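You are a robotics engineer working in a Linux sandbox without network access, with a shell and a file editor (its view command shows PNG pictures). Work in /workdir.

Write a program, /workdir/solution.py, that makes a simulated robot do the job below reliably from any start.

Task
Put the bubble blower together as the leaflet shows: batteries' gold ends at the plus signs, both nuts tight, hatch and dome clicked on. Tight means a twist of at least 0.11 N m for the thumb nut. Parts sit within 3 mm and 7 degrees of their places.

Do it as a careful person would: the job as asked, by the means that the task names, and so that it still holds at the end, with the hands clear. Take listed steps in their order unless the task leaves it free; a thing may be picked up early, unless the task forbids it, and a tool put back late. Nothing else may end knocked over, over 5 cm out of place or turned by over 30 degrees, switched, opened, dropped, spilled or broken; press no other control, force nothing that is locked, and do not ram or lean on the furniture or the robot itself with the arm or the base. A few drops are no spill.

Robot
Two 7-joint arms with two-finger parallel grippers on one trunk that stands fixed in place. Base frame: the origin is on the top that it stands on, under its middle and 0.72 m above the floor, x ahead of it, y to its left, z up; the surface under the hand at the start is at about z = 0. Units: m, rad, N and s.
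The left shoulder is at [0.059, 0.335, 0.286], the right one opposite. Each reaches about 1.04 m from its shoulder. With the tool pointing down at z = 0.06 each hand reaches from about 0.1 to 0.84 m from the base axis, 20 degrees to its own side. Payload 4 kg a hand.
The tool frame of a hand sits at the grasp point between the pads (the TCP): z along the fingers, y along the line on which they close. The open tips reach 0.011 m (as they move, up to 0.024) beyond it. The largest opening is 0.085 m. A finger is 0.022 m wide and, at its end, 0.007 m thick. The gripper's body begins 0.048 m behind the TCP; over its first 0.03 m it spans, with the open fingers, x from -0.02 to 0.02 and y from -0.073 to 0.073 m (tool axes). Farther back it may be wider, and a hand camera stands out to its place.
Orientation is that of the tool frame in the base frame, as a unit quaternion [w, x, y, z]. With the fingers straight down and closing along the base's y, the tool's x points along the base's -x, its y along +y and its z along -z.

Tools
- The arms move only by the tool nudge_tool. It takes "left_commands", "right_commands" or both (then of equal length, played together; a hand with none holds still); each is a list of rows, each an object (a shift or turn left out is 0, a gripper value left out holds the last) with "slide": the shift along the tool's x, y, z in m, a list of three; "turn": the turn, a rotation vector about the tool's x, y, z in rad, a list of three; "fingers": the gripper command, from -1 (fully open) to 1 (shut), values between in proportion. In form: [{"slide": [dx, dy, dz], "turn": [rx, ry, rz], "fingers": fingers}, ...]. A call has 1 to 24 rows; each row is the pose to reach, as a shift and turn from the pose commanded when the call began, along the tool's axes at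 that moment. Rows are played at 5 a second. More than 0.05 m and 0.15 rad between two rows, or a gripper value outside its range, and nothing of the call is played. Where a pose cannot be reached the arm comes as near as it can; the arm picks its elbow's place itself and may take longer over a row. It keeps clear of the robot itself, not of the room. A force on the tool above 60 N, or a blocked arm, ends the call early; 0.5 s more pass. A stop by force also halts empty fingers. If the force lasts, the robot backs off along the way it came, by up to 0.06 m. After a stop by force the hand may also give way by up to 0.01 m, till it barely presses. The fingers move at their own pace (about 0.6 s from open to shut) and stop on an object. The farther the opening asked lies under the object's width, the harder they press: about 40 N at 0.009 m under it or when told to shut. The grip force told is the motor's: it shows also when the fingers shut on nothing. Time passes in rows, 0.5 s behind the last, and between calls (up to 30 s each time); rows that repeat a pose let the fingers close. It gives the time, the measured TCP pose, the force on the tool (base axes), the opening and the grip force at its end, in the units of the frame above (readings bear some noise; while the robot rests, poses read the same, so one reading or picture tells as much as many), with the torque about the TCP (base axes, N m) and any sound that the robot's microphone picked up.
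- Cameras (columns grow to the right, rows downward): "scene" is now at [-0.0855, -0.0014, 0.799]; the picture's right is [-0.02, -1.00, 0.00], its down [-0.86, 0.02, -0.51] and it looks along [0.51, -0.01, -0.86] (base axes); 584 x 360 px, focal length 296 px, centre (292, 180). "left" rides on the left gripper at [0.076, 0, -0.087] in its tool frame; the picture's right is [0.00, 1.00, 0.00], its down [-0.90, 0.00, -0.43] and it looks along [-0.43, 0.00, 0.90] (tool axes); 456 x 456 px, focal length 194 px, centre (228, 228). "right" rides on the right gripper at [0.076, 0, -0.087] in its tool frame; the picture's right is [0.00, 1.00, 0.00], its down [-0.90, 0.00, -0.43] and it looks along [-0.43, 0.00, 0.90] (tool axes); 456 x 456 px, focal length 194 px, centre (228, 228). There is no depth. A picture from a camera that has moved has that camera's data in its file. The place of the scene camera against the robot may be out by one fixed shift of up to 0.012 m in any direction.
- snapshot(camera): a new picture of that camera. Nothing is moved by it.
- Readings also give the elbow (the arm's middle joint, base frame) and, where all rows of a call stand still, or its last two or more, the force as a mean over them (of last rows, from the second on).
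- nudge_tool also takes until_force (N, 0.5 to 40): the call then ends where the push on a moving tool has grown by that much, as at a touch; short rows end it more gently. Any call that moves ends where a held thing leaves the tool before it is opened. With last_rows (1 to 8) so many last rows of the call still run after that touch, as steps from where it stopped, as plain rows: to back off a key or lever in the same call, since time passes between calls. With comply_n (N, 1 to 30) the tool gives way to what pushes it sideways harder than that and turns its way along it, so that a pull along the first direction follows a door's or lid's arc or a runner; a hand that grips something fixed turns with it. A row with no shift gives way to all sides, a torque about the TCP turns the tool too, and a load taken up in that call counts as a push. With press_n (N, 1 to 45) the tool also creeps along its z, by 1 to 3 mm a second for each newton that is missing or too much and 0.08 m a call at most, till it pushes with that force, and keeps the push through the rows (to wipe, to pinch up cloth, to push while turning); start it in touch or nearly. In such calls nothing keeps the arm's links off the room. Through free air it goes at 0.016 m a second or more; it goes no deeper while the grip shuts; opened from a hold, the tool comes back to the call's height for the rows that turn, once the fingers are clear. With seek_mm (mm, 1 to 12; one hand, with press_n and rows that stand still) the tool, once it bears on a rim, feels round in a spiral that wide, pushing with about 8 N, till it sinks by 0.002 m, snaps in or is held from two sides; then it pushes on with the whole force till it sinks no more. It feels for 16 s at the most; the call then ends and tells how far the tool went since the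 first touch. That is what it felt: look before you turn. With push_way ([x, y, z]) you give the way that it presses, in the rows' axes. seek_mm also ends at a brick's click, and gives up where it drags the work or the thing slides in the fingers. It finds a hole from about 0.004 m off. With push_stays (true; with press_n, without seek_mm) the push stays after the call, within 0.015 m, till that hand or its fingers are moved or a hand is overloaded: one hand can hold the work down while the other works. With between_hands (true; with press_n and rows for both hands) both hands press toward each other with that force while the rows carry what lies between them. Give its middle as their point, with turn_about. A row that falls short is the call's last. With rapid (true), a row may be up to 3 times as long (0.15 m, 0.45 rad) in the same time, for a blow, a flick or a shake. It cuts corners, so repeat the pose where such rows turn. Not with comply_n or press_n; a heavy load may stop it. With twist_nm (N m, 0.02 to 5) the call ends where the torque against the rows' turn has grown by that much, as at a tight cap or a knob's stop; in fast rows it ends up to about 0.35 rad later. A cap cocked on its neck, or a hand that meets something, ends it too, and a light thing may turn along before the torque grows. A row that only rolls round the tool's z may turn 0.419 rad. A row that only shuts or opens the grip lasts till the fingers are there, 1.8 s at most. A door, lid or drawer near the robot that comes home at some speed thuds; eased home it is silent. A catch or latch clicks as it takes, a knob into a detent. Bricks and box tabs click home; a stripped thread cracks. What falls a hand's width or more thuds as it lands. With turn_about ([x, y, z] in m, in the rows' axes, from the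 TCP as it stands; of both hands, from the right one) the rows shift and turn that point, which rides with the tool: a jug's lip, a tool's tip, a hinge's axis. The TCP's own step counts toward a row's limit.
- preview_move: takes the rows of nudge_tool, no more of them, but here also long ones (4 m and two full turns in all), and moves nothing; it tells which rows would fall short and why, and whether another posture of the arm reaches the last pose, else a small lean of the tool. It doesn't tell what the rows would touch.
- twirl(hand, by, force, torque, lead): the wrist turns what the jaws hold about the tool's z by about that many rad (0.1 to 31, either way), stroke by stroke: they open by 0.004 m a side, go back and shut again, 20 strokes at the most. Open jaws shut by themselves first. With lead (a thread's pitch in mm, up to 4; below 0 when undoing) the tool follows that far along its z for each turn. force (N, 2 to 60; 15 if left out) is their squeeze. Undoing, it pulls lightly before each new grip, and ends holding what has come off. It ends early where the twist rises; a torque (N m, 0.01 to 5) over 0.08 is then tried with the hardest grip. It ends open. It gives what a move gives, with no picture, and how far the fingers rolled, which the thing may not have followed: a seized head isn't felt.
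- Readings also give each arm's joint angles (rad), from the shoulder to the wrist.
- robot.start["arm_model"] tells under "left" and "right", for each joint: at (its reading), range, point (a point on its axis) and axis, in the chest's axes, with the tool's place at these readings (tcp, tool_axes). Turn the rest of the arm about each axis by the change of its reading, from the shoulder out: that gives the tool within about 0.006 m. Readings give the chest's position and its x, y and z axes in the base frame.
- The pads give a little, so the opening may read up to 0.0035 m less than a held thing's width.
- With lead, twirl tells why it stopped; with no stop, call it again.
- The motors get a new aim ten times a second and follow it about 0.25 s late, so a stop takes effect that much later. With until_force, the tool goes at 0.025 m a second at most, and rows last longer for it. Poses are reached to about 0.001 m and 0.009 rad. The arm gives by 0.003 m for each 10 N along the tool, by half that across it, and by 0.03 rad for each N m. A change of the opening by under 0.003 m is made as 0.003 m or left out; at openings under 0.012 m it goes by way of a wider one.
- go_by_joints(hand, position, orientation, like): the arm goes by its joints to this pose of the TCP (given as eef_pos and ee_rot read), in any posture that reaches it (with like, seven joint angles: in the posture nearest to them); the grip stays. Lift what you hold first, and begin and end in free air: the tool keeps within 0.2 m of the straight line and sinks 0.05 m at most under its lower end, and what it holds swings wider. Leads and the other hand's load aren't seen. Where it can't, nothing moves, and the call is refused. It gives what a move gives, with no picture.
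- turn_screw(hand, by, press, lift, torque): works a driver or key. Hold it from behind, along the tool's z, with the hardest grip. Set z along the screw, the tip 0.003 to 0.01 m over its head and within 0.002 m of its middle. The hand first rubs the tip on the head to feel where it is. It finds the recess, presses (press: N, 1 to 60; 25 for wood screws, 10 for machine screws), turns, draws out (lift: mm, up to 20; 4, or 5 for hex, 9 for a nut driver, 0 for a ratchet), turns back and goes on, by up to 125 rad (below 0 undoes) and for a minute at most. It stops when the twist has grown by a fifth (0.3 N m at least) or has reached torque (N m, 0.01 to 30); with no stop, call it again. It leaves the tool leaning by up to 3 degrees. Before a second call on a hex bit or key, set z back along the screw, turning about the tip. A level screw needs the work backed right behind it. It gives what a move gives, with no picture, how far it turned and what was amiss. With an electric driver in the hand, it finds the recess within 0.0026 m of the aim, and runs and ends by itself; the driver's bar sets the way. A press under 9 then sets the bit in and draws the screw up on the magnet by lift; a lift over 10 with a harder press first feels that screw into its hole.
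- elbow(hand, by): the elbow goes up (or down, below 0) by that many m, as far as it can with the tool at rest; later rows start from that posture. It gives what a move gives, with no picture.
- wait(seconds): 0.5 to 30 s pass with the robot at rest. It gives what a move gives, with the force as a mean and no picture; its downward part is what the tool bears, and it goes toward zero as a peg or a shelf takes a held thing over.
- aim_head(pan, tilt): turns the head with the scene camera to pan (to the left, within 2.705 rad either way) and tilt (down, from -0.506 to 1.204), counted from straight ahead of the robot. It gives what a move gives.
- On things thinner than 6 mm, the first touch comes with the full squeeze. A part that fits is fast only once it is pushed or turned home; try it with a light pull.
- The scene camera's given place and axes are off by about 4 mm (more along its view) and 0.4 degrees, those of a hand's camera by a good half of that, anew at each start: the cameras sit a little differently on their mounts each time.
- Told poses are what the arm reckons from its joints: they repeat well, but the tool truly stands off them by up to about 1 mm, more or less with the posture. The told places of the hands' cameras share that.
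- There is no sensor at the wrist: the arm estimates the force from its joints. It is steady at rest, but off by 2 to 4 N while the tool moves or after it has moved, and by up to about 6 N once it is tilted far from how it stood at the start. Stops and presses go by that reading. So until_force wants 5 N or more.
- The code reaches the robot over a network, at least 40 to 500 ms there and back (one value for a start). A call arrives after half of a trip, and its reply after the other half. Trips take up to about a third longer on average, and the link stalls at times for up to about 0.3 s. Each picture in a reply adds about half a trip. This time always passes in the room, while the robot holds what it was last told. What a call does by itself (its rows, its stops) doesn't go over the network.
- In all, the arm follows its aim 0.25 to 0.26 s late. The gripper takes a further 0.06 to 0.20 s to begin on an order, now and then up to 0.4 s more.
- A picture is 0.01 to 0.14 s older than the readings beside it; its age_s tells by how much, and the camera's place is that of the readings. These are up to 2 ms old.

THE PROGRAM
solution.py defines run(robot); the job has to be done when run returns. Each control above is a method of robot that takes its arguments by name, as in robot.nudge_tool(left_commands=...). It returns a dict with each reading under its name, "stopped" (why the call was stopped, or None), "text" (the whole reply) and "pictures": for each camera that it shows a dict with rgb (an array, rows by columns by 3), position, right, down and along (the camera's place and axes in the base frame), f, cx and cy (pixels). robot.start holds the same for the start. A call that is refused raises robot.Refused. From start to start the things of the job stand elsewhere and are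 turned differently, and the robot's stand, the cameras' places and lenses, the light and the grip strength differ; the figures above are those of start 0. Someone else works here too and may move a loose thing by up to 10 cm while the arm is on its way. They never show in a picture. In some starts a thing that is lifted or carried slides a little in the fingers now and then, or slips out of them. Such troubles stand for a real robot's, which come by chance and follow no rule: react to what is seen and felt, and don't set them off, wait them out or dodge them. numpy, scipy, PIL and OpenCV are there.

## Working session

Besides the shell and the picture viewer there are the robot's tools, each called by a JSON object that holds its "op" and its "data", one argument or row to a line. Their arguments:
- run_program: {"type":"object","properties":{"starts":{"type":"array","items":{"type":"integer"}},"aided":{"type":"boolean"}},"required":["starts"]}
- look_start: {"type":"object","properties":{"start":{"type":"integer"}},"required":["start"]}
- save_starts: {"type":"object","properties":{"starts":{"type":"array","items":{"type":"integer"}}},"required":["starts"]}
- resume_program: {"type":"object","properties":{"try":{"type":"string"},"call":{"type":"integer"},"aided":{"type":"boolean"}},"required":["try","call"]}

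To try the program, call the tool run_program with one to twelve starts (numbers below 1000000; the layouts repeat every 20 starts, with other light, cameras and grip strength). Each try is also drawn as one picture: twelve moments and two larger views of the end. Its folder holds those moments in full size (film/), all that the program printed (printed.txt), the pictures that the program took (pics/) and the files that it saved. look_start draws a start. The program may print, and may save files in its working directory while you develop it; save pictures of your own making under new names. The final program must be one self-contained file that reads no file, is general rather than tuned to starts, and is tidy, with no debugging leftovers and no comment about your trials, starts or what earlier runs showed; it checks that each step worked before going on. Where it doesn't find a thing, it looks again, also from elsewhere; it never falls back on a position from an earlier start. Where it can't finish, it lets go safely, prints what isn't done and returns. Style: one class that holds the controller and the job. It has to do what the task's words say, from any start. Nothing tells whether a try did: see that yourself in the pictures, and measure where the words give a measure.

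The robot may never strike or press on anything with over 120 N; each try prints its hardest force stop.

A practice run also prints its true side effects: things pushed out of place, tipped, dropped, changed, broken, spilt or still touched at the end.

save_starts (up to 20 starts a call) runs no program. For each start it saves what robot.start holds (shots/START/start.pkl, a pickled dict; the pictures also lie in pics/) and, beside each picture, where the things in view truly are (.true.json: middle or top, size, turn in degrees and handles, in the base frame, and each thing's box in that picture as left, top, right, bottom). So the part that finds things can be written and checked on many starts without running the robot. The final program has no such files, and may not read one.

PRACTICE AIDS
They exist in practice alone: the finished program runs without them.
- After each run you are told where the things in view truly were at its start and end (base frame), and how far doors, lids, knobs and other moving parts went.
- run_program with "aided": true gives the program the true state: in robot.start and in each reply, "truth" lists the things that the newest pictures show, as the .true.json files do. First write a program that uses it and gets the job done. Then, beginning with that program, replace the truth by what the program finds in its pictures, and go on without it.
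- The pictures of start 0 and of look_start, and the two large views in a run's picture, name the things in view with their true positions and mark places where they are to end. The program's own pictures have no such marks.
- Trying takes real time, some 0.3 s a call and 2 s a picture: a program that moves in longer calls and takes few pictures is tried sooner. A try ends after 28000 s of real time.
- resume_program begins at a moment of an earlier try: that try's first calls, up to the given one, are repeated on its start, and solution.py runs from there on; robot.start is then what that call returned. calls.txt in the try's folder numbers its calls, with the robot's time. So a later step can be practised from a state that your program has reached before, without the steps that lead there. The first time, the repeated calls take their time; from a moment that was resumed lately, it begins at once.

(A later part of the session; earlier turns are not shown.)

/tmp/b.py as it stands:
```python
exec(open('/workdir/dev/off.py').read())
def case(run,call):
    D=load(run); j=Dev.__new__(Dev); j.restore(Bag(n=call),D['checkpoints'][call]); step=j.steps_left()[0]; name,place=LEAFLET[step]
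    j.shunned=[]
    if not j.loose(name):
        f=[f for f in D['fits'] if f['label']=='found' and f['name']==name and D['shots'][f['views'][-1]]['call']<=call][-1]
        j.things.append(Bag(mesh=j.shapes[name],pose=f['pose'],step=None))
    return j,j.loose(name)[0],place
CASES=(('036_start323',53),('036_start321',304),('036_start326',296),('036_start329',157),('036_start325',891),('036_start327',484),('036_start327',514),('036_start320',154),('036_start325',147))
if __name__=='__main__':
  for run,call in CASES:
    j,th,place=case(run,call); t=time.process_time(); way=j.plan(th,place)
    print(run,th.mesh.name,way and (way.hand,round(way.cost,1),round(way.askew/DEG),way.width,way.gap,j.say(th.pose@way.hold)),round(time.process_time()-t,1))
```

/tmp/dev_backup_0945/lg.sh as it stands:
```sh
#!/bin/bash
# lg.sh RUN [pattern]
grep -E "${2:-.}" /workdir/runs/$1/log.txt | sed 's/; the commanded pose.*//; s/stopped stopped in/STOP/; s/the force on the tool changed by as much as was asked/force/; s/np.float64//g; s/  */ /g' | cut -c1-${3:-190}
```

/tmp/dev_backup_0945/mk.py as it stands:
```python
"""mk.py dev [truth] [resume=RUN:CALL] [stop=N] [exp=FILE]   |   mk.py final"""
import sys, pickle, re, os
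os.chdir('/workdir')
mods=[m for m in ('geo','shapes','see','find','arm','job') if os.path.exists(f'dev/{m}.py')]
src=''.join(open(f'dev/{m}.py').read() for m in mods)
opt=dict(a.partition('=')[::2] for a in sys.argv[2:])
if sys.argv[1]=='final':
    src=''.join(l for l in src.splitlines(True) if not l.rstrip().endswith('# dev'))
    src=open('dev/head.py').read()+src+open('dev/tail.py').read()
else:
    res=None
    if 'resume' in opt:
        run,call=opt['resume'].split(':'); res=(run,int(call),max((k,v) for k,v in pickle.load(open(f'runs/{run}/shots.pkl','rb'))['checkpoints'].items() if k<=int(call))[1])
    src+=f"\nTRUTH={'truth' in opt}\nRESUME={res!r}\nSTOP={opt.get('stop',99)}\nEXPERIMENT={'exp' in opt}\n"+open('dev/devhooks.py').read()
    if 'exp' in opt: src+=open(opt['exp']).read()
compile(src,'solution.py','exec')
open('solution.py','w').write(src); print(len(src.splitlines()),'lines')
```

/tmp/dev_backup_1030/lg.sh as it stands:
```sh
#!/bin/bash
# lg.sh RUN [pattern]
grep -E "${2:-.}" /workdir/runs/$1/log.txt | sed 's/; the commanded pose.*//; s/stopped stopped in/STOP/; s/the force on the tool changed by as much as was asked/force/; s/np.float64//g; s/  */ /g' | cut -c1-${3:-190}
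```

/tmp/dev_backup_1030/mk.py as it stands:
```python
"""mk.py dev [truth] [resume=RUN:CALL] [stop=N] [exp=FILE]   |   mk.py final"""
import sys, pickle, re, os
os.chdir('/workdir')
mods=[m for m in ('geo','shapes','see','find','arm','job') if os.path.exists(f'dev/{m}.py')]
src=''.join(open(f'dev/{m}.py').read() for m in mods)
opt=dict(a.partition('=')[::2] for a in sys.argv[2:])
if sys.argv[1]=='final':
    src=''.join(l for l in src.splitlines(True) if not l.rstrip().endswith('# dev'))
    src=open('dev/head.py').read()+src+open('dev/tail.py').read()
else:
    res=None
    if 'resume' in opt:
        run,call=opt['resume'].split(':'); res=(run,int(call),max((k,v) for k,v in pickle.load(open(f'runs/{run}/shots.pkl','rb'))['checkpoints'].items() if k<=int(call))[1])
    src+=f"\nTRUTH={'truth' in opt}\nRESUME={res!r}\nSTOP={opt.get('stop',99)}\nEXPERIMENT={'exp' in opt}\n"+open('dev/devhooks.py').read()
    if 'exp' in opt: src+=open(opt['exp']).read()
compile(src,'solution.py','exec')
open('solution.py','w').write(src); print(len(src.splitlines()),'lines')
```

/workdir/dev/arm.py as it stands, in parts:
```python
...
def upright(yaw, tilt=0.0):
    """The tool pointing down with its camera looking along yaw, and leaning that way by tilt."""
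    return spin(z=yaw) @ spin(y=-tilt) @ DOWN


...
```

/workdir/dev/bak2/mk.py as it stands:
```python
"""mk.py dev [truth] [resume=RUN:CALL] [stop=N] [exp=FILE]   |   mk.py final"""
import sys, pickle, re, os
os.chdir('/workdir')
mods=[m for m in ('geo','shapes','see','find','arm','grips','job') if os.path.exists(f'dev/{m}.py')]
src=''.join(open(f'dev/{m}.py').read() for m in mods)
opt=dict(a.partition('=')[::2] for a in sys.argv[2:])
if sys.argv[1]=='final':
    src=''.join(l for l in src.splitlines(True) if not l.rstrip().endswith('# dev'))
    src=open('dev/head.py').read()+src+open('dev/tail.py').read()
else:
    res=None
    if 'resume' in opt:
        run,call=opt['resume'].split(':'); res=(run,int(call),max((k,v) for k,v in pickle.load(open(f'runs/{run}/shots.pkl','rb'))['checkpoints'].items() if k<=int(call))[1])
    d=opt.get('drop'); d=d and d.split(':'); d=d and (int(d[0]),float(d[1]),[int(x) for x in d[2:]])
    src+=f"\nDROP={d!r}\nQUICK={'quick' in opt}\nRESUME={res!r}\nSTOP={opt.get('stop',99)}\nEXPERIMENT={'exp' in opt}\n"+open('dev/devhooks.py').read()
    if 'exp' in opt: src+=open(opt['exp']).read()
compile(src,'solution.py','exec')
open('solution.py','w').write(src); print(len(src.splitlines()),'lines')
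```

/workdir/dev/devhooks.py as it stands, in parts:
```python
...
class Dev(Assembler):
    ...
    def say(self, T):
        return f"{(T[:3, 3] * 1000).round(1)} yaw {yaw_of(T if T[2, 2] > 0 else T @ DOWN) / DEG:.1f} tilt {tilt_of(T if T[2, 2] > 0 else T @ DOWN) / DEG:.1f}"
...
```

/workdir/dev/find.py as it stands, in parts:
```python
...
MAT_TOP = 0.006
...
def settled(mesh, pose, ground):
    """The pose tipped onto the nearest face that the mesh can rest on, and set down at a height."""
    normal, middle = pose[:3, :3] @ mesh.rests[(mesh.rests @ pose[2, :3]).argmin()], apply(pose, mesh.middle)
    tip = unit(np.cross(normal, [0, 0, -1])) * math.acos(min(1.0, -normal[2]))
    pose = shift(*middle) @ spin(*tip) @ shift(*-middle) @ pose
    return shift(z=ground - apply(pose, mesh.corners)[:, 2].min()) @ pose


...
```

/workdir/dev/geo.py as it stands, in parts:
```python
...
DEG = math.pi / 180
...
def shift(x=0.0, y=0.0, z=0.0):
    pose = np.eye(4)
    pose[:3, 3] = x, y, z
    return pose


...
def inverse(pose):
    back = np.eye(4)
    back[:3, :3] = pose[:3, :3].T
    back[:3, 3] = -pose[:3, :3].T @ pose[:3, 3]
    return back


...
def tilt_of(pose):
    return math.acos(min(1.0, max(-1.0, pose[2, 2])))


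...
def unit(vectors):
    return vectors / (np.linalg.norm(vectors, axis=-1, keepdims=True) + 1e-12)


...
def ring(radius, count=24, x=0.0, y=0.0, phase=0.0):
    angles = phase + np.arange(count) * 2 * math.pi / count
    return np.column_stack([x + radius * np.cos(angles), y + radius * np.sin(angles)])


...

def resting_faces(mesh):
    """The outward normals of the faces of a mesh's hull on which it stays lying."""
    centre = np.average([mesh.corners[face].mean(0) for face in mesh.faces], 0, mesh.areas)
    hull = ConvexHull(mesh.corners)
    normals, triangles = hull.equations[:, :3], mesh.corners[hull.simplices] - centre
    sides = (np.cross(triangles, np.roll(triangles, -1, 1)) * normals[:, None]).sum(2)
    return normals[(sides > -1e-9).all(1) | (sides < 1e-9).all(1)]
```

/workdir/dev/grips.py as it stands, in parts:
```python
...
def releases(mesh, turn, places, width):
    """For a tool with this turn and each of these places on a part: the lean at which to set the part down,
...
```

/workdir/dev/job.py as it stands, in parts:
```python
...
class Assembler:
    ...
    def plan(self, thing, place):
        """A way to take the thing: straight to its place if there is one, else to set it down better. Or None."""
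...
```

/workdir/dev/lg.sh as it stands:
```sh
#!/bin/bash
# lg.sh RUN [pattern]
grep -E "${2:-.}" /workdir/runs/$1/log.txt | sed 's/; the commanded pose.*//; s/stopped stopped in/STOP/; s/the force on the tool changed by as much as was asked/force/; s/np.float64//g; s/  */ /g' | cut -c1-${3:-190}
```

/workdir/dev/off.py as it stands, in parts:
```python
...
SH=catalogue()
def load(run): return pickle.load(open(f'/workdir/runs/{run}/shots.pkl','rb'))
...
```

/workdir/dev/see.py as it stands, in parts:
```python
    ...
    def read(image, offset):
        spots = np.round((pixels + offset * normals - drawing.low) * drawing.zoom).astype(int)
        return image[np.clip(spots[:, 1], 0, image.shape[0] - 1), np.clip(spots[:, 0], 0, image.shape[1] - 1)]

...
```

```bash
cd /workdir; sed -n 172,197p dev/find.py; sed -n 290,333p dev/find.py; cat > /tmp/r.py <<'E'
exec(open('/workdir/dev/off.py').read())
for n,m in SH.items():
    if n in ('body','closed toy'): continue
    centre = np.average([m.corners[face].mean(0) for face in m.faces], 0, m.areas)
    out={}
    for r in m.rests:
        # barrier: least over tipping directions of the rise of the centre within 12 deg
        a=np.linalg.svd(r[None])[2][1:]
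        t=ring(1,24)@a
        h=lambda d:((m.corners-centre)@d.T).max(0)
        rise=(h(unit(r+0.15*t))-h(r[None])).min()
        k=round(math.degrees(math.acos(np.clip(-r[2],-1,1))))
        out.setdefault(k,set()).add(round(rise*1000,2))
    print(n,{k:(min(v),max(v)) for k,v in sorted(out.items())})
E
python /tmp/r.py
```

```text
        mesh.aspects = Bag(sides=sides, points=points, ways=ways, shades=shades, weights=weights)
    return mesh.aspects


def attitudes(mesh):
    """Rotation matrices that cover the ways in which the mesh can lie and look different."""
    turns = []
    for tilt in range(0, 181, 15):
        count = max(1, round(24 * math.sin(tilt * DEG) / (mesh.looks or 24)))
        for bearing in np.arange(count) * 2 * math.pi / count / (mesh.looks or 1):
            lean = spin(y=tilt * DEG) @ spin(z=bearing)
            if mesh.rolls == 1 or lean[2, 2] > -0.01 and (mesh.rolls or abs(lean[2, 1]) < 0.01):
                turns += [(spin(z=yaw * DEG) @ lean)[:3, :3] for yaw in range(0, 360, 15)]
    return np.array(turns)


def righted(mesh, pose):
    """Of the poses in which the mesh looks the same, the most upright one."""
    if mesh.rolls == 1:
        return pose
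    roll = math.atan2(-pose[2, 1], pose[2, 2])
    if mesh.rolls:
        roll -= wrap(roll, 2 * math.pi / mesh.rolls)
    return pose @ shift(*mesh.middle) @ spin(x=roll) @ shift(*-mesh.middle)




def settled(mesh, pose, ground):
    """The pose tipped onto the nearest face that the mesh can rest on, and set down at a height."""
    normal, middle = pose[:3, :3] @ mesh.rests[(mesh.rests @ pose[2, :3]).argmin()], apply(pose, mesh.middle)
    tip = unit(np.cross(normal, [0, 0, -1])) * math.acos(min(1.0, -normal[2]))
    pose = shift(*middle) @ spin(*tip) @ shift(*-middle) @ pose
    return shift(z=ground - apply(pose, mesh.corners)[:, 2].min()) @ pose


def rested(mesh, pose):
    """The pose made exactly level on the mat or the table if it is nearly so, or seems to be sunk into them."""
    pose = righted(mesh, pose)
    level = righted(mesh, settled(mesh, pose, MAT_TOP * inside(MAT, apply(pose, mesh.middle))))
    gaps = (apply(pose, mesh.corners) - apply(level, mesh.corners))[:, 2]
    return level if np.ptp(gaps) < 2.5 * MM and -5 * MM < gaps.mean() < 2 * MM else pose


def refine(views, mesh, guess, relief, others):
    """Fits the mesh as lying flat and, where the ground is uneven, as leaning. Gives the better of these."""
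    middle, floor, found = apply(guess, mesh.middle), cv2.erode(relief, disc(TILE)), []
    starts = [(settled(mesh, guess, height_at(relief, middle)), spread(2.5, 1.2, 1, 8), 0)]
    if np.ptp(height_at(relief, middle + 1.15 * (apply(guess, mesh.cloud) - middle))) > 2 * MM:
        starts.append((guess, spread(2.5, 2.5, 8, 8), 12))
    for start, sigmas, toll in starts:
        pose, share = fit(views, mesh, start, sigmas, others)
        cloud = apply(pose, mesh.cloud)
        toll += 10 * max(0, (height_at(floor, cloud) - cloud[:, 2]).max() / MM - 2.5)
        toll += 4 * (tilt_of(righted(mesh, pose)) > 120 * DEG)
        found.append(Bag(mesh=mesh, pose=righted(mesh, pose), share=share, score=judge(views, mesh, pose, others) - toll))
    return max(found, key=lambda find: find.score)


def locate(views, mesh, spot, relief, others):
    """Poses of the mesh near a spot, with their scores and their shares of matched edges."""
    views, ceiling = best_views(views, spot, mesh.radius), height_at(cv2.dilate(relief, disc(mesh.radius)), spot)
    found = [refine(views, mesh, guess, relief, others) for guess in (search(views, mesh, spot, ceiling) if views else [])]
    best = max(found, key=lambda find: find.score, default=None)
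    for flip in math.pi * np.eye(3) if best and best.share > 0.5 else []:
        guess = best.pose @ shift(*mesh.middle) @ spin(*flip) @ shift(*-mesh.middle)
        found.append(refine(views, mesh, guess, relief, others))
    return found


cover {0: (11.1, 11.1), 90: (0.14, 0.48), 169: (2.1, 2.1)}
switch {0: (0.75, 0.75), 90: (0.77, 1.38), 156: (0.14, 0.14), 180: (0.29, 0.29)}
speaker {0: (1.65, 1.65), 90: (0.04, 0.04), 180: (0.94, 0.94)}
motor {0: (1.35, 1.35), 90: (-0.16, 1.02), 180: (1.36, 1.36)}
nozzle {1: (1.47, 1.47), 53: (0.01, 0.01), 90: (0.98, 1.88), 127: (0.01, 0.01), 179: (1.47, 1.47)}
tank {0: (2.21, 2.21), 90: (1.16, 1.17), 148: (0.08, 0.08), 151: (-0.03, -0.03), 153: (-0.11, -0.11), 180: (0.88, 0.88)}
pump {0: (1.03, 1.03), 90: (1.06, 1.35), 180: (0.15, 0.15)}
trigger {0: (0.8, 0.8), 90: (1.12, 1.12), 146: (0.23, 0.23), 149: (0.23, 0.23), 151: (0.2, 0.2), 155: (0.16, 0.16), 158: (0.2, 0.2), 159: (0.27, 0.27)}
fan {0: (3.12, 3.12), 180: (1.22, 1.22)}
small gear {0: (1.56, 1.56), 115: (0.27, 0.29), 118: (0.04, 0.06), 180: (0.72, 0.72)}
large gear {0: (2.35, 2.35), 90: (-0.1, -0.05), 133: (0.1, 0.17), 134: (-0.05, 0.08), 180: (0.71, 0.71)}
battery {9: (0.43, 0.43), 27: (0.26, 0.26), 45: (0.09, 0.09), 63: (0.26, 0.26), 81: (0.43, 0.43), 90: (0.12, 0.74), 99: (0.43, 0.43), 117: (0.26, 0.26), 135: (0.09, 0.09), 153: (0.26, 0.26), 171: (0.43, 0.43)}
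nut {0: (1.7, 1.7), 90: (0.53, 0.53), 180: (1.75, 1.75)}
dome {0: (2.3, 2.3), 90: (0.06, 0.06), 180: (1.28, 1.28)}
hatch {0: (2.98, 2.98), 90: (-0.28, -0.19), 146: (0.3, 0.3), 180: (0.71, 0.71)}
```

```bash
cd /workdir; cat > /tmp/r.py <<'E'
exec(open('/workdir/dev/off.py').read())
def rf(mesh,a):
    corners = mesh.corners - np.average([mesh.corners[face].mean(0) for face in mesh.faces], 0, mesh.areas)
    normals = ConvexHull(corners).equations[:, :3]
    tipped = [unit(normal + ring(a, 12) @ np.linalg.svd(normal[None])[2][1:]) for normal in normals]
    return normals[(tipped @ corners.T).max(2).min(1) > (normals @ corners.T).max(1)]
tl=lambda R:sorted({round(math.degrees(math.acos(np.clip(-r[2],-1,1)))) for r in R})
for n,m in SH.items():
    if n in ('body','closed toy'): continue
    print(n,len(m.rests),tl(m.rests))
    for a in (0.05,0.06,0.07):
        R=rf(m,a); print('    ',a,len(R),tl(R),'lost',tl([r for r in m.rests if (R@r).max()<0.9999]))
E
python /tmp/r.py
```

```text
cover 6 [0, 90, 169]
     0.05 22 [0, 90, 169, 170] lost []
     0.06 22 [0, 90, 169, 170] lost []
     0.07 22 [0, 90, 169, 170] lost []
switch 10 [0, 90, 156, 180]
     0.05 16 [0, 90, 156, 180] lost []
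     0.06 16 [0, 90, 156, 180] lost []
     0.07 16 [0, 90, 156, 180] lost []
speaker 36 [0, 90, 180]
     0.05 108 [0, 90, 180] lost []
     0.06 108 [0, 90, 180] lost []
     0.07 108 [0, 90, 180] lost []
motor 6 [0, 90, 180]
     0.05 20 [0, 90, 180] lost []
     0.06 20 [0, 90, 180] lost []
     0.07 20 [0, 90, 180] lost []
nozzle 12 [1, 53, 90, 127, 179]
     0.05 100 [1, 2, 53, 63, 89, 90, 91, 117, 127, 178, 179] lost []
     0.06 100 [1, 2, 53, 63, 89, 90, 91, 117, 127, 178, 179] lost []
     0.07 100 [1, 2, 53, 63, 89, 90, 91, 117, 127, 178, 179] lost []
tank 16 [0, 90, 148, 151, 153, 180]
     0.05 40 [0, 90, 148, 151, 153, 180] lost []
     0.06 36 [0, 90, 148, 151, 180] lost [153]
     0.07 36 [0, 90, 148, 151, 180] lost [153]
pump 8 [0, 90, 180]
     0.05 26 [0, 90, 138, 180] lost []
     0.06 26 [0, 90, 138, 180] lost []
     0.07 26 [0, 90, 138, 180] lost []
trigger 9 [0, 90, 146, 149, 151, 155, 158, 159]
     0.05 53 [0, 1, 90, 136, 146, 149, 151, 152, 155, 157, 158, 159] lost []
     0.06 53 [0, 1, 90, 136, 146, 149, 151, 152, 155, 157, 158, 159] lost []
     0.07 53 [0, 1, 90, 136, 146, 149, 151, 152, 155, 157, 158, 159] lost []
fan 4 [0, 180]
     0.05 100 [0, 179, 180] lost []
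     0.06 100 [0, 179, 180] lost []
     0.07 100 [0, 179, 180] lost []
small gear 20 [0, 115, 118, 180]
     0.05 112 [0, 115, 117, 118, 179, 180] lost []
     0.06 112 [0, 115, 117, 118, 179, 180] lost []
     0.07 112 [0, 115, 117, 118, 179, 180] lost []
large gear 76 [0, 90, 133, 134, 180]
     0.05 180 [0, 90, 133, 134, 179, 180] lost [134]
     0.06 180 [0, 90, 133, 134, 179, 180] lost [134]
     0.07 180 [0, 90, 133, 134, 179, 180] lost [134]
battery 24 [9, 27, 45, 63, 81, 90, 99, 117, 135, 153, 171]
     0.05 68 [9, 27, 45, 63, 81, 90, 99, 117, 135, 153, 171] lost []
     0.06 68 [9, 27, 45, 63, 81, 90, 99, 117, 135, 153, 171] lost []
     0.07 68 [9, 27, 45, 63, 81, 90, 99, 117, 135, 153, 171] lost []
nut 10 [0, 90, 180]
     0.05 68 [0, 90, 180] lost []
     0.06 68 [0, 90, 180] lost []
     0.07 68 [0, 90, 180] lost []
dome 36 [0, 90, 180]
     0.05 148 [0, 90, 180] lost []
     0.06 148 [0, 90, 180] lost []
     0.07 148 [0, 90, 180] lost []
hatch 10 [0, 90, 146, 180]
     0.05 8 [0, 146, 180] lost [90]
     0.06 8 [0, 146, 180] lost [90]
     0.07 8 [0, 146, 180] lost [90]
```

```bash
cd /workdir; python - <<'E'
s=open('dev/geo.py').read()
i=s.index('def resting_faces')
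s=s[:i]+'''def resting_faces(mesh):
    """The outward normals of the faces of a mesh's hull on which it stays lying, even if it is tipped a little."""
    corners = mesh.corners - np.average([mesh.corners[face].mean(0) for face in mesh.faces], 0, mesh.areas)
    hull = ConvexHull(corners)
    normals, triangles = hull.equations[:, :3], corners[hull.simplices]
    sides = (np.cross(triangles, np.roll(triangles, -1, 1)) * normals[:, None]).sum(2)
    normals = normals[(sides > -1e-9).all(1) | (sides < 1e-9).all(1)]
    tipped = [unit(normal + ring(0.05, 12) @ np.linalg.svd(normal[None])[2][1:]) for normal in normals]
    return normals[(tipped @ corners.T).max(2).min(1) > (normals @ corners.T).max(1)]
'''
open('dev/geo.py','w').write(s)
E
python dev/mk.py dev quick resume=042_start325:921; cat > /tmp/d.py <<'E'
__name__='x'
exec(open('/tmp/b.py').read())
j,th,place=case('042_start325',921)
way=j.plan(th,place); print(way.hand,way.cost,way.askew/DEG,way.width,j.say(th.pose@way.hold))
for k in range(3):
    tool=th.pose@way.hold
    (lean,),(left,),_=releases(th.mesh,way.hold[:3,:3],way.hold[None,:3,3],way.width)
    pose=shift(0.34,0.06,0.05)@upright(1.0,lean)@inverse(way.hold); print('release',lean/DEG,tilt_of(pose)/DEG)
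    th.pose=settled(th.mesh,pose,MAT_TOP); print(tilt_of(th.pose)/DEG)
    way=j.plan(th,place); print(way.hand,way.cost,way.goal is not None or way.askew/DEG,way.width,j.say(th.pose@way.hold))
    if way.goal is not None: break
E
python /tmp/d.py
```

```text
2212 lines
left 20.287393659684625 0.0 0.048 [346.4  91.5  31.2] yaw 94.6 tilt 45.0
release -59.99999999999999 75.00000000000254
0.0
left 1.5717273861598775 True 0.012 [330.9  45.8  39. ] yaw 57.3 tilt 0.0
```

{"op": "resume_program", "data": {
  "try": "042_start325",
  "call": 921,
  "aided": true
}}

```text
start 325: the program ran to its end; ended at 1380 s after 52 calls; force stops 0; side effects: none; picture: runs/044_start325/film.png
truly, at the start (base frame, m): bubble blower body middle [0.512, 0.046, 0.029], turned -180.0 degrees; toy motor middle [0.488, -0.083, 0.014], turned 39.0 degrees; soap pump middle [0.192, 0.114, 0.02], turned 16.0 degrees; toy speaker middle [0.261, 0.108, 0.017], turned -122.0 degrees; soap tank middle [0.289, 0.034, 0.02], turned -47.0 degrees; toy trigger middle [0.127, 0.039, 0.019], turned -170.0 degrees; large gear middle [0.391, 0.203, 0.009], turned -64.0 degrees; small gear middle [0.35, 0.024, 0.015], turned -60.0 degrees; bubble blower cover middle [0.778, 0.074, 0.026], turned -68.0 degrees; fan wheel middle [0.279, 0.187, 0.009], turned -146.0 degrees; bubble nozzle middle [0.104, -0.1, 0.02], turned 153.0 degrees; battery middle [0.84, -0.086, 0.013], turned -180.0 degrees; toy switch middle [0.136, 0.28, 0.013], turned -55.0 degrees; battery middle [0.755, -0.086, 0.013], turned -180.0 degrees; thumb nut middle [0.393, -0.142, 0.014], turned -64.0 degrees; thumb nut middle [0.232, -0.157, 0.014], turned -87.0 degrees
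truly, at the end (base frame, m): bubble blower body middle [0.51, 0.046, 0.029], turned -179.0 degrees; toy trigger middle [0.548, 0.045, 0.023], turned -180.0 degrees; bubble blower cover middle [0.521, 0.045, 0.042], turned -179.0 degrees; bubble nozzle middle [0.405, -0.002, 0.024], turned -179.0 degrees; thumb nut middle [0.612, -0.017, 0.06], turned -156.0 degrees; thumb nut middle [0.44, -0.017, 0.056], turned -59.0 degrees; battery hatch middle [0.59, 0.094, 0.047], turned -178.0 degrees; gold dome middle [0.531, 0.009, 0.064], turned -70.0 degrees; bubble blower leaflet middle [0.52, -0.305, 0.133], turned 180.0 degrees
The bubble blower is put together.
end sim 1380 wall 120 cpu 5
```

```bash
cd /workdir; python dev/mk.py dev
```

```text
2212 lines
```

{"op": "run_program", "data": {
  "starts": [408,410,416,403,405,411,412,419],
  "aided": true
}}

```text
start 408: the program ran to its end; ended at 1055 s after 516 calls; force stops 0; side effects: none; picture: runs/045_start408/film.png
truly, at the start (base frame, m): bubble blower body middle [0.512, 0.046, 0.029], turned 180.0 degrees; toy motor middle [0.44, -0.071, 0.014], turned 167.0 degrees; soap pump middle [0.25, 0.173, 0.014], turned 112.0 degrees; toy speaker middle [0.171, 0.08, 0.017], turned 25.0 degrees; soap tank middle [0.171, 0.215, 0.014], turned 79.0 degrees; toy trigger middle [0.099, 0.101, 0.019], turned 130.0 degrees; large gear middle [0.268, 0.014, 0.015], turned -12.0 degrees; small gear middle [0.348, 0.185, 0.009], turned 135.0 degrees; bubble blower cover middle [0.793, 0.046, 0.026], turned 180.0 degrees; fan wheel middle [0.33, 0.038, 0.015], turned 180.0 degrees; bubble nozzle middle [0.259, -0.069, 0.02], turned -134.0 degrees; battery middle [0.84, -0.086,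 0.013], turned 180.0 degrees; toy switch middle [0.085, 0.159, 0.013], turned 130.0 degrees; battery middle [0.755, -0.086, 0.013], turned 180.0 degrees; thumb nut middle [0.388, -0.177, 0.014], turned 46.0 degrees; thumb nut middle [0.258, -0.194, 0.014], turned 46.0 degrees
truly, at the end (base frame, m): bubble blower body middle [0.524, 0.059, 0.029], turned 170.0 degrees; toy trigger middle [0.561, 0.051, 0.023], turned 170.0 degrees; bubble blower cover middle [0.534, 0.057, 0.042], turned 170.0 degrees; bubble nozzle middle [0.412, 0.032, 0.024], turned 170.0 degrees; thumb nut middle [0.612, -0.022, 0.05], turned 40.0 degrees; thumb nut middle [0.443, 0.011, 0.05], turned 74.0 degrees; battery hatch middle [0.612, 0.092, 0.047], turned -10.0 degrees; gold dome middle [0.538, 0.019, 0.064], turned 18.0 degrees; bubble blower leaflet middle [0.521, -0.312, 0.133], turned -179.0 degrees
The bubble blower is put together.
end sim 1055 wall 2168 cpu 75

start 410: the program ran to its end; ended at 1103 s after 533 calls; force stops 0; side effects: none; picture: runs/045_start410/film.png
truly, at the start (base frame, m): bubble blower body middle [0.512, 0.046, 0.029], turned 180.0 degrees; toy motor middle [0.577, -0.074, 0.014], turned 156.0 degrees; soap pump middle [0.286, 0.068, 0.02], turned 13.0 degrees; toy speaker middle [0.356, 0.195, 0.011], turned -78.0 degrees; soap tank middle [0.255, 0.187, 0.014], turned -19.0 degrees; toy trigger middle [0.132, 0.064, 0.019], turned 134.0 degrees; large gear middle [0.34, 0.11, 0.015], turned -170.0 degrees; small gear middle [0.331, 0.049, 0.015], turned -90.0 degrees; bubble blower cover middle [0.781, 0.09, 0.026], turned -165.0 degrees; fan wheel middle [0.182, 0.199, 0.009], turned 96.0 degrees; bubble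 nozzle middle [0.266, -0.162, 0.02], turned 90.0 degrees; battery middle [0.84, -0.086, 0.013], turned 180.0 degrees; toy switch middle [0.119, 0.228, 0.013], turned 120.0 degrees; battery middle [0.755, -0.086, 0.013], turned 180.0 degrees; thumb nut middle [0.424, -0.099, 0.014], turned -94.0 degrees; thumb nut middle [0.26, -0.095, 0.014], turned 180.0 degrees
truly, at the end (base frame, m): bubble blower body middle [0.512, 0.048, 0.029], turned 179.0 degrees; toy speaker middle [0.608, 0.019, 0.021], turned -91.0 degrees; toy trigger middle [0.551, 0.046, 0.023], turned 177.0 degrees; bubble blower cover middle [0.523, 0.048, 0.042], turned 179.0 degrees; bubble nozzle middle [0.406, 0.005, 0.024], turned 179.0 degrees; toy switch middle [0.575, 0.02, 0.023], turned 179.0 degrees; battery middle [0.608, 0.094, 0.025], turned 89.0 degrees; thumb nut middle [0.611, -0.019, 0.05], turned -99.0 degrees; thumb nut middle [0.439, -0.011, 0.05], turned 141.0 degrees; battery hatch middle [0.594, 0.094, 0.047], turned 179.0 degrees; gold dome middle [0.532, 0.011, 0.064], turned -113.0 degrees; bubble blower leaflet middle [0.52, -0.305, 0.133], turned 180.0 degrees
The bubble blower is put together.
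end sim 1103 wall 2206 cpu 81

start 416: the program ran to its end; ended at 1348 s after 606 calls; force stops 0; side effects: none; picture: runs/045_start416/film.png
truly, at the start (base frame, m): bubble blower body middle [0.535, 0.066, 0.029], turned 99.0 degrees; toy motor middle [0.393, -0.044, 0.014], turned 53.0 degrees; soap pump middle [0.207, 0.02, 0.02], turned -91.0 degrees; toy speaker middle [0.185, 0.083, 0.017], turned -23.0 degrees; soap tank middle [0.391, 0.066, 0.02], turned -87.0 degrees; toy trigger middle [0.088, 0.027, 0.019], turned 9.0 degrees; large gear middle [0.32, 0.203, 0.009], turned -115.0 degrees; small gear middle [0.319, 0.037, 0.015], turned 20.0 degrees; bubble blower cover middle [0.793, 0.046, 0.026], turned 180.0 degrees; fan wheel middle [0.217, 0.189, 0.009], turned 37.0 degrees; bubble nozzle middle [0.226, -0.053, 0.02], turned 9.0 degrees; battery middle [0.84, -0.086, 0.013], turned -180.0 degrees; toy switch middle [0.125, 0.142, 0.019], turned -7.0 degrees; battery middle [0.755, -0.086, 0.013], turned -180.0 degrees; thumb nut middle [0.386, -0.118, 0.014], turned 59.0 degrees; thumb nut middle [0.227, -0.156, 0.014], turned -94.0 degrees
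truly, at the end (base frame, m): bubble blower body middle [0.536, 0.066, 0.029], turned 98.0 degrees; toy trigger middle [0.54, 0.028, 0.023], turned 96.0 degrees; bubble blower cover middle [0.538, 0.056, 0.042], turned 98.0 degrees; bubble nozzle middle [0.477, 0.165, 0.024], turned 98.0 degrees; thumb nut middle [0.486, -0.042, 0.05], turned 30.0 degrees; thumb nut middle [0.466, 0.129, 0.05], turned -60.0 degrees; battery hatch middle [0.594, -0.008, 0.047], turned -82.0 degrees; gold dome middle [0.502, 0.041, 0.064], turned -167.0 degrees; bubble blower leaflet middle [0.52, -0.305, 0.133], turned 180.0 degrees
The bubble blower is put together.
end sim 1348 wall 2448 cpu 118

start 403: the program ran to its end; ended at 1068 s after 529 calls; force stops 0; side effects: none; picture: runs/045_start403/film.png
truly, at the start (base frame, m): bubble blower body middle [0.547, 0.102, 0.029], turned 97.0 degrees; toy motor middle [0.497, -0.084, 0.014], turned 100.0 degrees; soap pump middle [0.2, 0.187, 0.014], turned 166.0 degrees; toy speaker middle [0.278, 0.143, 0.017], turned -49.0 degrees; soap tank middle [0.175, 0.062, 0.02], turned -63.0 degrees; toy trigger middle [0.09, 0.044, 0.019], turned 34.0 degrees; large gear middle [0.411, 0.094, 0.015], turned -103.0 degrees; small gear middle [0.303, 0.046, 0.015], turned 152.0 degrees; bubble blower cover middle [0.849, 0.134, 0.026], turned 138.0 degrees; fan wheel middle [0.244, 0.04, 0.015], turned 26.0 degrees; bubble nozzle middle [0.246, -0.032, 0.02], turned -170.0 degrees; battery middle [0.84, -0.086, 0.013], turned 180.0 degrees; toy switch middle [0.121, 0.214, 0.013], turned 24.0 degrees; battery middle [0.755, -0.086, 0.013], turned 180.0 degrees; thumb nut middle [0.374, -0.104, 0.014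], turned 126.0 degrees; thumb nut middle [0.223, -0.094, 0.014], turned -110.0 degrees
truly, at the end (base frame, m): bubble blower body middle [0.549, 0.104, 0.029], turned 95.0 degrees; toy trigger middle [0.551, 0.066, 0.023], turned 94.0 degrees; bubble blower cover middle [0.549, 0.094, 0.042], turned 95.0 degrees; bubble nozzle middle [0.495, 0.206, 0.024], turned 94.0 degrees; thumb nut middle [0.492, -0.001, 0.05], turned 147.0 degrees; thumb nut middle [0.481, 0.171, 0.05], turned -59.0 degrees; battery hatch middle [0.603, 0.027, 0.047], turned 95.0 degrees; gold dome middle [0.513, 0.081, 0.064], turned 134.0 degrees; bubble blower leaflet middle [0.52, -0.305, 0.133], turned 180.0 degrees
The bubble blower is put together.
end sim 1068 wall 2200 cpu 101

start 405: the program ran to its end; ended at 1115 s after 578 calls; force stops 0; side effects: none; picture: runs/045_start405/film.png
truly, at the start (base frame, m): bubble blower body middle [0.512, 0.046, 0.029], turned -180.0 degrees; toy motor middle [0.488, -0.083, 0.014], turned 39.0 degrees; soap pump middle [0.192, 0.114, 0.02], turned 16.0 degrees; toy speaker middle [0.261, 0.108, 0.017], turned -122.0 degrees; soap tank middle [0.289, 0.034, 0.02], turned -47.0 degrees; toy trigger middle [0.127, 0.039, 0.019], turned -170.0 degrees; large gear middle [0.391, 0.203, 0.009], turned -64.0 degrees; small gear middle [0.35, 0.024, 0.015], turned -60.0 degrees; bubble blower cover middle [0.778, 0.074, 0.026], turned -68.0 degrees; fan wheel middle [0.279, 0.187, 0.009], turned -146.0 degrees; bubble nozzle middle [0.104, -0.1, 0.02], turned 153.0 degrees; battery middle [0.84, -0.086, 0.013], turned -180.0 degrees; toy switch middle [0.136, 0.28, 0.013], turned -55.0 degrees; battery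 middle [0.755, -0.086, 0.013], turned -180.0 degrees; thumb nut middle [0.393, -0.142, 0.014], turned -64.0 degrees; thumb nut middle [0.232, -0.157, 0.014], turned -87.0 degrees
truly, at the end (base frame, m): bubble blower body middle [0.519, 0.054, 0.029], turned 179.0 degrees; toy trigger middle [0.558, 0.052, 0.023], turned 177.0 degrees; bubble blower cover middle [0.53, 0.053, 0.042], turned 179.0 degrees; bubble nozzle middle [0.411, 0.011, 0.024], turned 179.0 degrees; thumb nut middle [0.618, -0.013, 0.05], turned -68.0 degrees; thumb nut middle [0.446, -0.006, 0.05], turned -68.0 degrees; battery hatch middle [0.601, 0.099, 0.047], turned -1.0 degrees; gold dome middle [0.539, 0.016, 0.064], turned -57.0 degrees; bubble blower leaflet middle [0.52, -0.305, 0.133], turned 180.0 degrees
The bubble blower is put together.
end sim 1115 wall 2366 cpu 94

start 411: the program ran to its end; ended at 1183 s after 578 calls; force stops 0; side effects: none; picture: runs/045_start411/film.png
truly, at the start (base frame, m): bubble blower body middle [0.552, 0.13, 0.029], turned 104.0 degrees; toy motor middle [0.415, -0.131, 0.014], turned 116.0 degrees; soap pump middle [0.221, 0.095, 0.02], turned 78.0 degrees; toy speaker middle [0.201, 0.196, 0.011], turned -146.0 degrees; soap tank middle [0.261, 0.195, 0.014], turned 15.0 degrees; toy trigger middle [0.165, 0.033, 0.019], turned -23.0 degrees; large gear middle [0.338, 0.189, 0.009], turned -17.0 degrees; small gear middle [0.347, 0.103, 0.015], turned 85.0 degrees; bubble blower cover middle [0.828, 0.092, 0.026], turned 68.0 degrees; fan wheel middle [0.399, 0.157, 0.012], turned -88.0 degrees; bubble nozzle middle [0.268, -0.18, 0.02], turned -37.0 degrees; battery middle [0.84, -0.086, 0.013],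 turned 180.0 degrees; toy switch middle [0.108, 0.053, 0.019], turned 22.0 degrees; battery middle [0.755, -0.086, 0.013], turned 180.0 degrees; thumb nut middle [0.329, -0.144, 0.014], turned 61.0 degrees; thumb nut middle [0.193, -0.116, 0.014], turned 63.0 degrees
truly, at the end (base frame, m): bubble blower body middle [0.552, 0.129, 0.029], turned 103.0 degrees; toy trigger middle [0.56, 0.091, 0.023], turned 101.0 degrees; bubble blower cover middle [0.554, 0.119, 0.042], turned 103.0 degrees; bubble nozzle middle [0.483, 0.221, 0.024], turned 103.0 degrees; thumb nut middle [0.512, 0.016, 0.05], turned 65.0 degrees; thumb nut middle [0.476, 0.185, 0.05], turned 95.0 degrees; battery hatch middle [0.616, 0.061, 0.047], turned 103.0 degrees; gold dome middle [0.52, 0.101, 0.064], turned -48.0 degrees; bubble blower leaflet middle [0.52, -0.305, 0.133], turned 180.0 degrees
The bubble blower is put together.
end sim 1183 wall 2329 cpu 85

start 412: the program ran to its end; ended at 934 s after 479 calls; force stops 0; side effects: none; picture: runs/045_start412/film.png
truly, at the start (base frame, m): bubble blower body middle [0.512, 0.046, 0.029], turned 180.0 degrees; toy motor middle [0.544, -0.144, 0.014], turned -109.0 degrees; soap pump middle [0.351, 0.094, 0.02], turned -106.0 degrees; toy speaker middle [0.206, 0.122, 0.017], turned 25.0 degrees; soap tank middle [0.306, 0.198, 0.014], turned 39.0 degrees; toy trigger middle [0.132, 0.185, 0.013], turned -79.0 degrees; large gear middle [0.26, 0.1, 0.015], turned -106.0 degrees; small gear middle [0.391, 0.19, 0.009], turned -36.0 degrees; bubble blower cover middle [0.792, 0.072, 0.026], turned -9.0 degrees; fan wheel middle [0.204, 0.202, 0.009], turned 158.0 degrees; bubble nozzle middle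 [0.215, -0.041, 0.02], turned -174.0 degrees; battery middle [0.84, -0.086, 0.013], turned 180.0 degrees; battery middle [0.755, -0.086, 0.013], turned 180.0 degrees; thumb nut middle [0.304, -0.156, 0.014], turned 131.0 degrees; thumb nut middle [0.19, -0.097, 0.014], turned -95.0 degrees; battery hatch middle [0.103, -0.056, 0.016], turned 11.0 degrees
truly, at the end (base frame, m): bubble blower body middle [0.515, 0.051, 0.029], turned 179.0 degrees; toy trigger middle [0.552, 0.049, 0.023], turned -179.0 degrees; bubble blower cover middle [0.525, 0.051, 0.042], turned 179.0 degrees; bubble nozzle middle [0.408, 0.008, 0.024], turned 179.0 degrees; thumb nut middle [0.614, -0.016, 0.05], turned 139.0 degrees; thumb nut middle [0.442, -0.008, 0.05], turned -68.0 degrees; battery hatch middle [0.597, 0.097, 0.047], turned -1.0 degrees; gold dome middle [0.534, 0.014, 0.064], turned 163.0 degrees; bubble blower leaflet middle [0.52, -0.305, 0.133], turned 180.0 degrees
The bubble blower is put together.
end sim 934 wall 2023 cpu 64

start 419: the program ran to its end; ended at 1048 s after 539 calls; force stops 0; side effects: none; picture: runs/045_start419/film.png
truly, at the start (base frame, m): bubble blower body middle [0.517, 0.071, 0.029], turned -75.0 degrees; toy motor middle [0.362, -0.041, 0.014], turned 78.0 degrees; soap pump middle [0.341, 0.205, 0.014], turned 23.0 degrees; toy speaker middle [0.256, 0.193, 0.011], turned 102.0 degrees; soap tank middle [0.182, 0.204, 0.014], turned -70.0 degrees; toy trigger middle [0.108, 0.108, 0.019], turned -144.0 degrees; large gear middle [0.19, 0.007, 0.015], turned 155.0 degrees; small gear middle [0.185, 0.098, 0.015], turned 155.0 degrees; bubble blower cover middle [0.825, 0.098, 0.026], turned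 45.0 degrees; fan wheel middle [0.32, 0.072, 0.015], turned 94.0 degrees; bubble nozzle middle [0.259, -0.013, 0.02], turned -51.0 degrees; battery middle [0.84, -0.086, 0.013], turned -180.0 degrees; toy switch middle [0.11, 0.03, 0.019], turned -86.0 degrees; battery middle [0.755, -0.086, 0.013], turned -180.0 degrees; thumb nut middle [0.303, -0.115, 0.014], turned -142.0 degrees; thumb nut middle [0.26, -0.172, 0.014], turned 75.0 degrees
truly, at the end (base frame, m): bubble blower body middle [0.515, 0.074, 0.029], turned -77.0 degrees; toy trigger middle [0.507, 0.111, 0.023], turned -75.0 degrees; bubble blower cover middle [0.513, 0.084, 0.042], turned -77.0 degrees; bubble nozzle middle [0.583, -0.02, 0.024], turned -77.0 degrees; thumb nut middle [0.555, 0.186, 0.05], turned -115.0 degrees; thumb nut middle [0.591, 0.018, 0.05], turned 94.0 degrees; battery hatch middle [0.451, 0.142, 0.047], turned -77.0 degrees; gold dome middle [0.546, 0.102, 0.064], turned 137.0 degrees; bubble blower leaflet middle [0.526, -0.305, 0.133], turned -180.0 degrees
The bubble blower is put together.
end sim 1048 wall 2217 cpu 83
```

```bash
cd /workdir; cat > /tmp/mv.py <<'E'
import pickle,sys,numpy as np
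for run in sys.argv[1:]:
    D=pickle.load(open(f'/workdir/runs/{run}/shots.pkl','rb')); print('---',run)
    for name,tol in (('bubble blower leaflet',0.0015),('bubble blower body',0.0025),('work board',0.0015)):
        last=None
        for k,s in enumerate(D['shots']):
            for t in s['truth'] or []:
                if t['name']==name:
                    if last is None or np.linalg.norm(np.subtract(t['centre'],last[0]['centre']))>tol or abs((t['yaw']-last[0]['yaw']+180)%360-180)>2:
                        print('  ',name[-7:],'calls',last and lastcall,'->',s['call'],t['centre'],t['yaw']); last=(t,k)
                    lastcall=s['call']
E
python /tmp/mv.py 045_start408 045_start419 045_start405 045_start412
```

```text
--- 045_start408
   er body calls None -> 7 [0.512, 0.046, 0.029] 180.0
   er body calls 357 -> 360 [0.514, 0.05, 0.029] 179.0
   er body calls 375 -> 378 [0.518, 0.056, 0.029] 176.0
   er body calls 393 -> 396 [0.522, 0.06, 0.029] 173.0
   er body calls 435 -> 438 [0.523, 0.059, 0.029] 170.0
--- 045_start419
   er body calls None -> 5 [0.517, 0.071, 0.029] -75.0
   er body calls 363 -> 366 [0.517, 0.074, 0.029] -75.0
   er body calls 393 -> 396 [0.514, 0.074, 0.029] -77.0
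   er body calls 428 -> 432 [0.512, 0.076, 0.029] -78.0
   er body calls 435 -> 438 [0.514, 0.074, 0.029] -77.0
--- 045_start405
   er body calls None -> 6 [0.512, 0.046, 0.029] -180.0
   er body calls 254 -> 258 [0.515, 0.046, 0.029] -179.0
   er body calls 408 -> 411 [0.513, 0.048, 0.029] -179.0
   er body calls 414 -> 417 [0.517, 0.051, 0.029] -180.0
   er body calls 444 -> 447 [0.52, 0.052, 0.029] 178.0
   er body calls 491 -> 494 [0.521, 0.055, 0.029] 178.0
--- 045_start412
   er body calls None -> 7 [0.512, 0.046, 0.029] 180.0
   er body calls 314 -> 317 [0.513, 0.049, 0.029] -179.0
   er body calls 326 -> 329 [0.515, 0.047, 0.029] 179.0
   er body calls 341 -> 344 [0.514, 0.05, 0.029] 180.0
   er body calls 386 -> 389 [0.517, 0.051, 0.029] 179.0
   er body calls 392 -> 395 [0.515, 0.049, 0.029] 179.0
```

```bash
cd /workdir; ls runs/045_start408 runs/045_start408/film; ls shots | head -30; grep -l leaflet shots/8/*.json shots/8/pics/*.json shots/19/*.json shots/19/pics/*.json 2>/dev/null; python - <<'E'
import json,glob
for s in range(20):
    for f in sorted(glob.glob(f'/workdir/shots/{s}/**/*.true.json',recursive=True)):
        d=json.load(open(f)); d=d if isinstance(d,list) else d.get('things',d)
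        for t in d:
            if isinstance(t,dict) and 'leaflet' in t.get('name',''): print(s,f[-25:],t.get('centre'),t.get('yaw'))
E
```

```text
runs/045_start408:
calls.txt
film
film.png
log.txt
pics
printed.txt
shots.pkl
solution.py

runs/045_start408/film:
00_0s.png
01_41s.png
02_96s.png
03_136s.png
04_176s.png
05_251s.png
06_311s.png
07_433s.png
08_551s.png
09_785s.png
10_921s.png
11_1055s.png
0
1
10
11
12
13
14
15
16
17
18
19
2
3
4
5
6
7
8
9
```

```bash
cd /workdir; python - <<'E'
import cv2,glob,numpy as np
rows=[]
for r in ('408','419'):
    fs=sorted(glob.glob(f'runs/045_start{r}/film/*.png')); ims=[cv2.imread(f) for f in fs]; print([i.shape for i in ims][:1])
    a=ims[0].astype(int)
    rows.append(np.hstack([ims[0],np.clip(128+2*(ims[-1].astype(int)-a),0,255).astype(np.uint8)]))
cv2.imwrite('/tmp/o.png',np.vstack(rows))
E
```

```text
[(400, 640, 3)]
[(400, 640, 3)]
```

View /tmp/o.png

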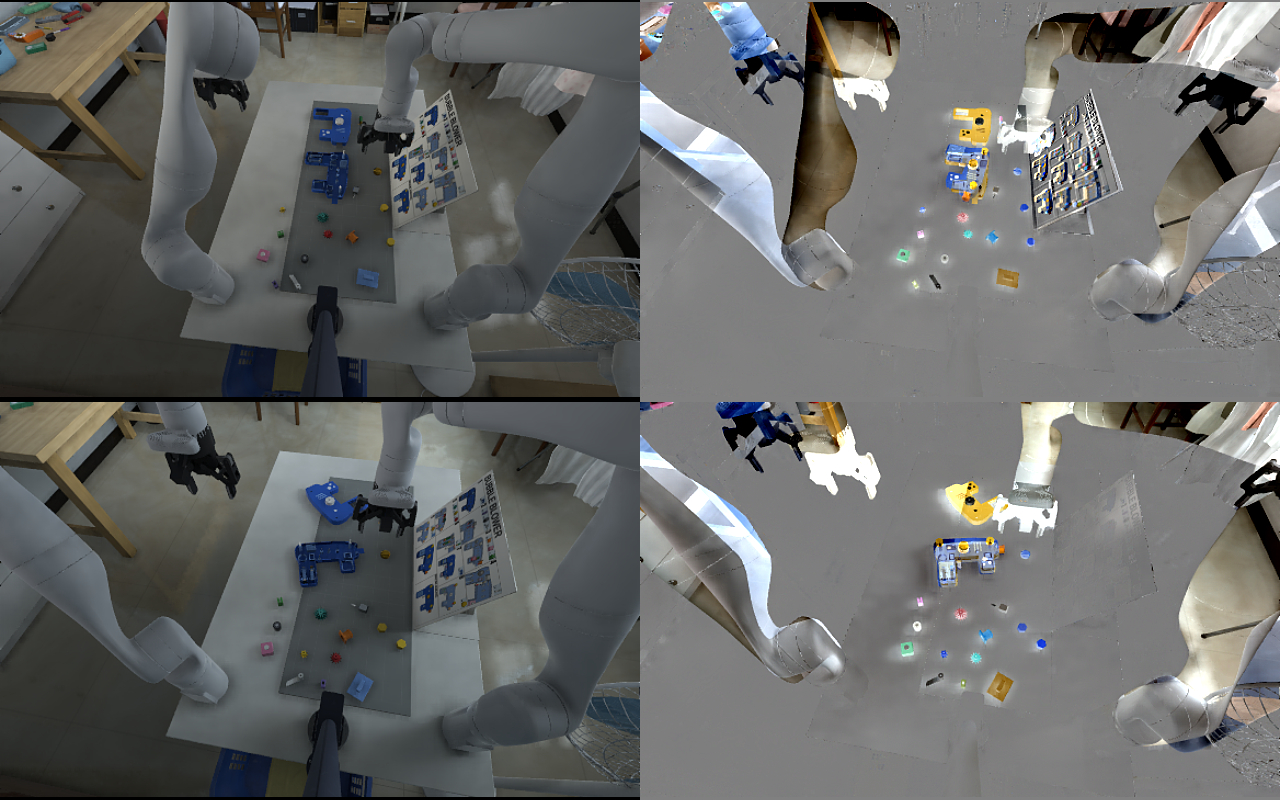

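```bash
cd /workdir; python - <<'E'
import cv2,glob,numpy as np
fs=sorted(glob.glob(f'runs/045_start408/film/*.png')); ims=[cv2.imread(f) for f in fs]
a=ims[0].astype(int)
t=[]
for f,i in zip(fs,ims):
    d=np.clip(128+2*(i.astype(int)-a),0,255).astype(np.uint8)[80:260,340:520].copy(); cv2.putText(d,f[-12:-4],(2,12),0,0.4,(0,0,255)); t.append(d)
cv2.imwrite('/tmp/o.png',np.vstack([np.hstack(t[:6]),np.hstack(t[6:])]))
E
dev/lg.sh 045_start408 "==|stopped|elbow|untw|route|MISS|mount" 150
```

```text
[0|0] elbow [ 0.65 0.62 1.25 1.42 -0.58 1.51 -2.57] True
[14|4] elbow [ 0.08 0.43 -0.61 1.61 0.26 1.18 2.4 ] True
[48|33] mount right 4 [-0.6 0.5 -3.4] yaw -0.2 tilt 0.1 0.7
[48|33] == switch ('right', 3.3, 'direct', 0.014, '[ 83.3 160.4 36.5] yaw -139.7 tilt 0.0')
[98|46] STOP row 5 (right hand): force
[101|49] STOP row 5 (right hand): force
[108|57] == speaker ('right', 2.5, 'direct', 0.014, '[169.8 81.5 43.7] yaw 14.8 tilt 0.0')
[130|75] == motor ('right', 2.9, 'direct', 0.014, '[452.4 -71.7 37.8] yaw -13.0 tilt 0.0')
[157|94] == nozzle ('right', 2.7, 'direct', 0.014, '[264.7 -60.3 42.8] yaw -134.5 tilt 1.3')
[157|94] elbow [ 0.72 1.13 0.74 0.77 -0.66 1.42 -2.32] True
[176|107] elbow [ 0.09 0.54 -1.05 2.34 0.8 0.68 0.62] True
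[181|112] elbow [ 0.12 0.77 -0.63 1.74 0.28 0.92 2.07] True
[184|115] == nozzle ('right', 2.7, 'direct', 0.014, '[176.5 -22.2 42.8] yaw 7.5 tilt 1.3')
[200|128] STOP row 4 (right hand): force
[206|136] == tank ('right', 2.9, 'direct', 0.014, '[169.5 217.5 36.9] yaw -100.9 tilt 0.0')
[231|152] elbow [ 1.17 0.9 0.74 1.38 -0.62 1.11 -0.33] True
[234|155] == pump ('right', 2.8, 'direct', 0.014, '[248.9 174.8 36.5] yaw -68.3 tilt 0.0')
[258|173] == trigger ('right', 3.0, 'direct', 0.014, '[82.6 89.4 46.5] yaw -79.6 tilt 0.1')
[283|191] == fan ('right', 1.3, 'direct', 0.014, '[328.9 40.1 37.1] yaw -14.8 tilt 0.0')
[304|209] == small gear ('right', 2.6, 'direct', 0.014, '[346.7 187.4 32. ] yaw 29.7 tilt 0.0')
[324|227] == large gear ('right', 2.9, 'direct', 0.014, '[267.1 15.7 38. ] yaw -102.2 tilt 0.0')
[346|245] == battery ('left', 9.2, 'direct', 0.014, '[751.4 -83.8 36.3] yaw 0.5 tilt 24.0')
[367|255] mount left 4 [-2.9 -1.3 1. ] yaw -0.1 tilt 0.4 0.75
[398|274] == battery ('right', 10.0, 'direct', 0.014, '[836.8 -83.7 36.3] yaw 0.5 tilt 24.0')
[398|274] elbow [ 0.96 1.09 0.96 1.01 -0.83 1.39 -2.27] True
[446|300] elbow [ 1.44 0.7 0.67 1.82 -0.37 0.6 -0.63] True
[452|307] == cover ('right', 4.0, 'direct', 0.014, '[798.8 11.2 54.6] yaw 0.1 tilt 24.0')
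[484|326] == nut ('right', 2.2, 'direct', 0.014, '[ 388.1 -175.3 34. ] yaw -74.6 tilt 0.0')
[484|326] elbow [ 0.85 1.11 0.63 0.7 -0.55 1.44 -2.03] True
[739|403] == nut ('left', 6.2, 'direct', 0.014, '[ 257.7 -192.4 34. ] yaw -12.0 tilt 0.0')
[739|403] elbow [ 0.2 1.1 -0.9 0.95 0.78 1.38 0.88] True
[759|413] elbow [ 0.88 0.99 -0.62 1.4 0.63 0.96 1.72] True
[769|420] STOP row 5 (left hand): force
[996|478] == dome ('left', 1.8, 'direct', 0.014, '[ 555.2 -157.4 32.5] yaw -104.4 tilt 0.0')
[996|478] elbow [ 1.39 1.03 1.37 1.63 -1.04 1.37 -0.15] True
[1018|493] STOP row 15 (left hand): force
[1018|493] click snap stopped in row 15 (left hand): force
[1022|496] == hatch ('left', 2.1, 'direct', 0.014, '[ 131.6 -118. 39. ] yaw 83.1 tilt 0.0')
[1046|510] STOP row 16 (left hand): force
[1046|510] click snap stopped in row 16 (left hand): force
```

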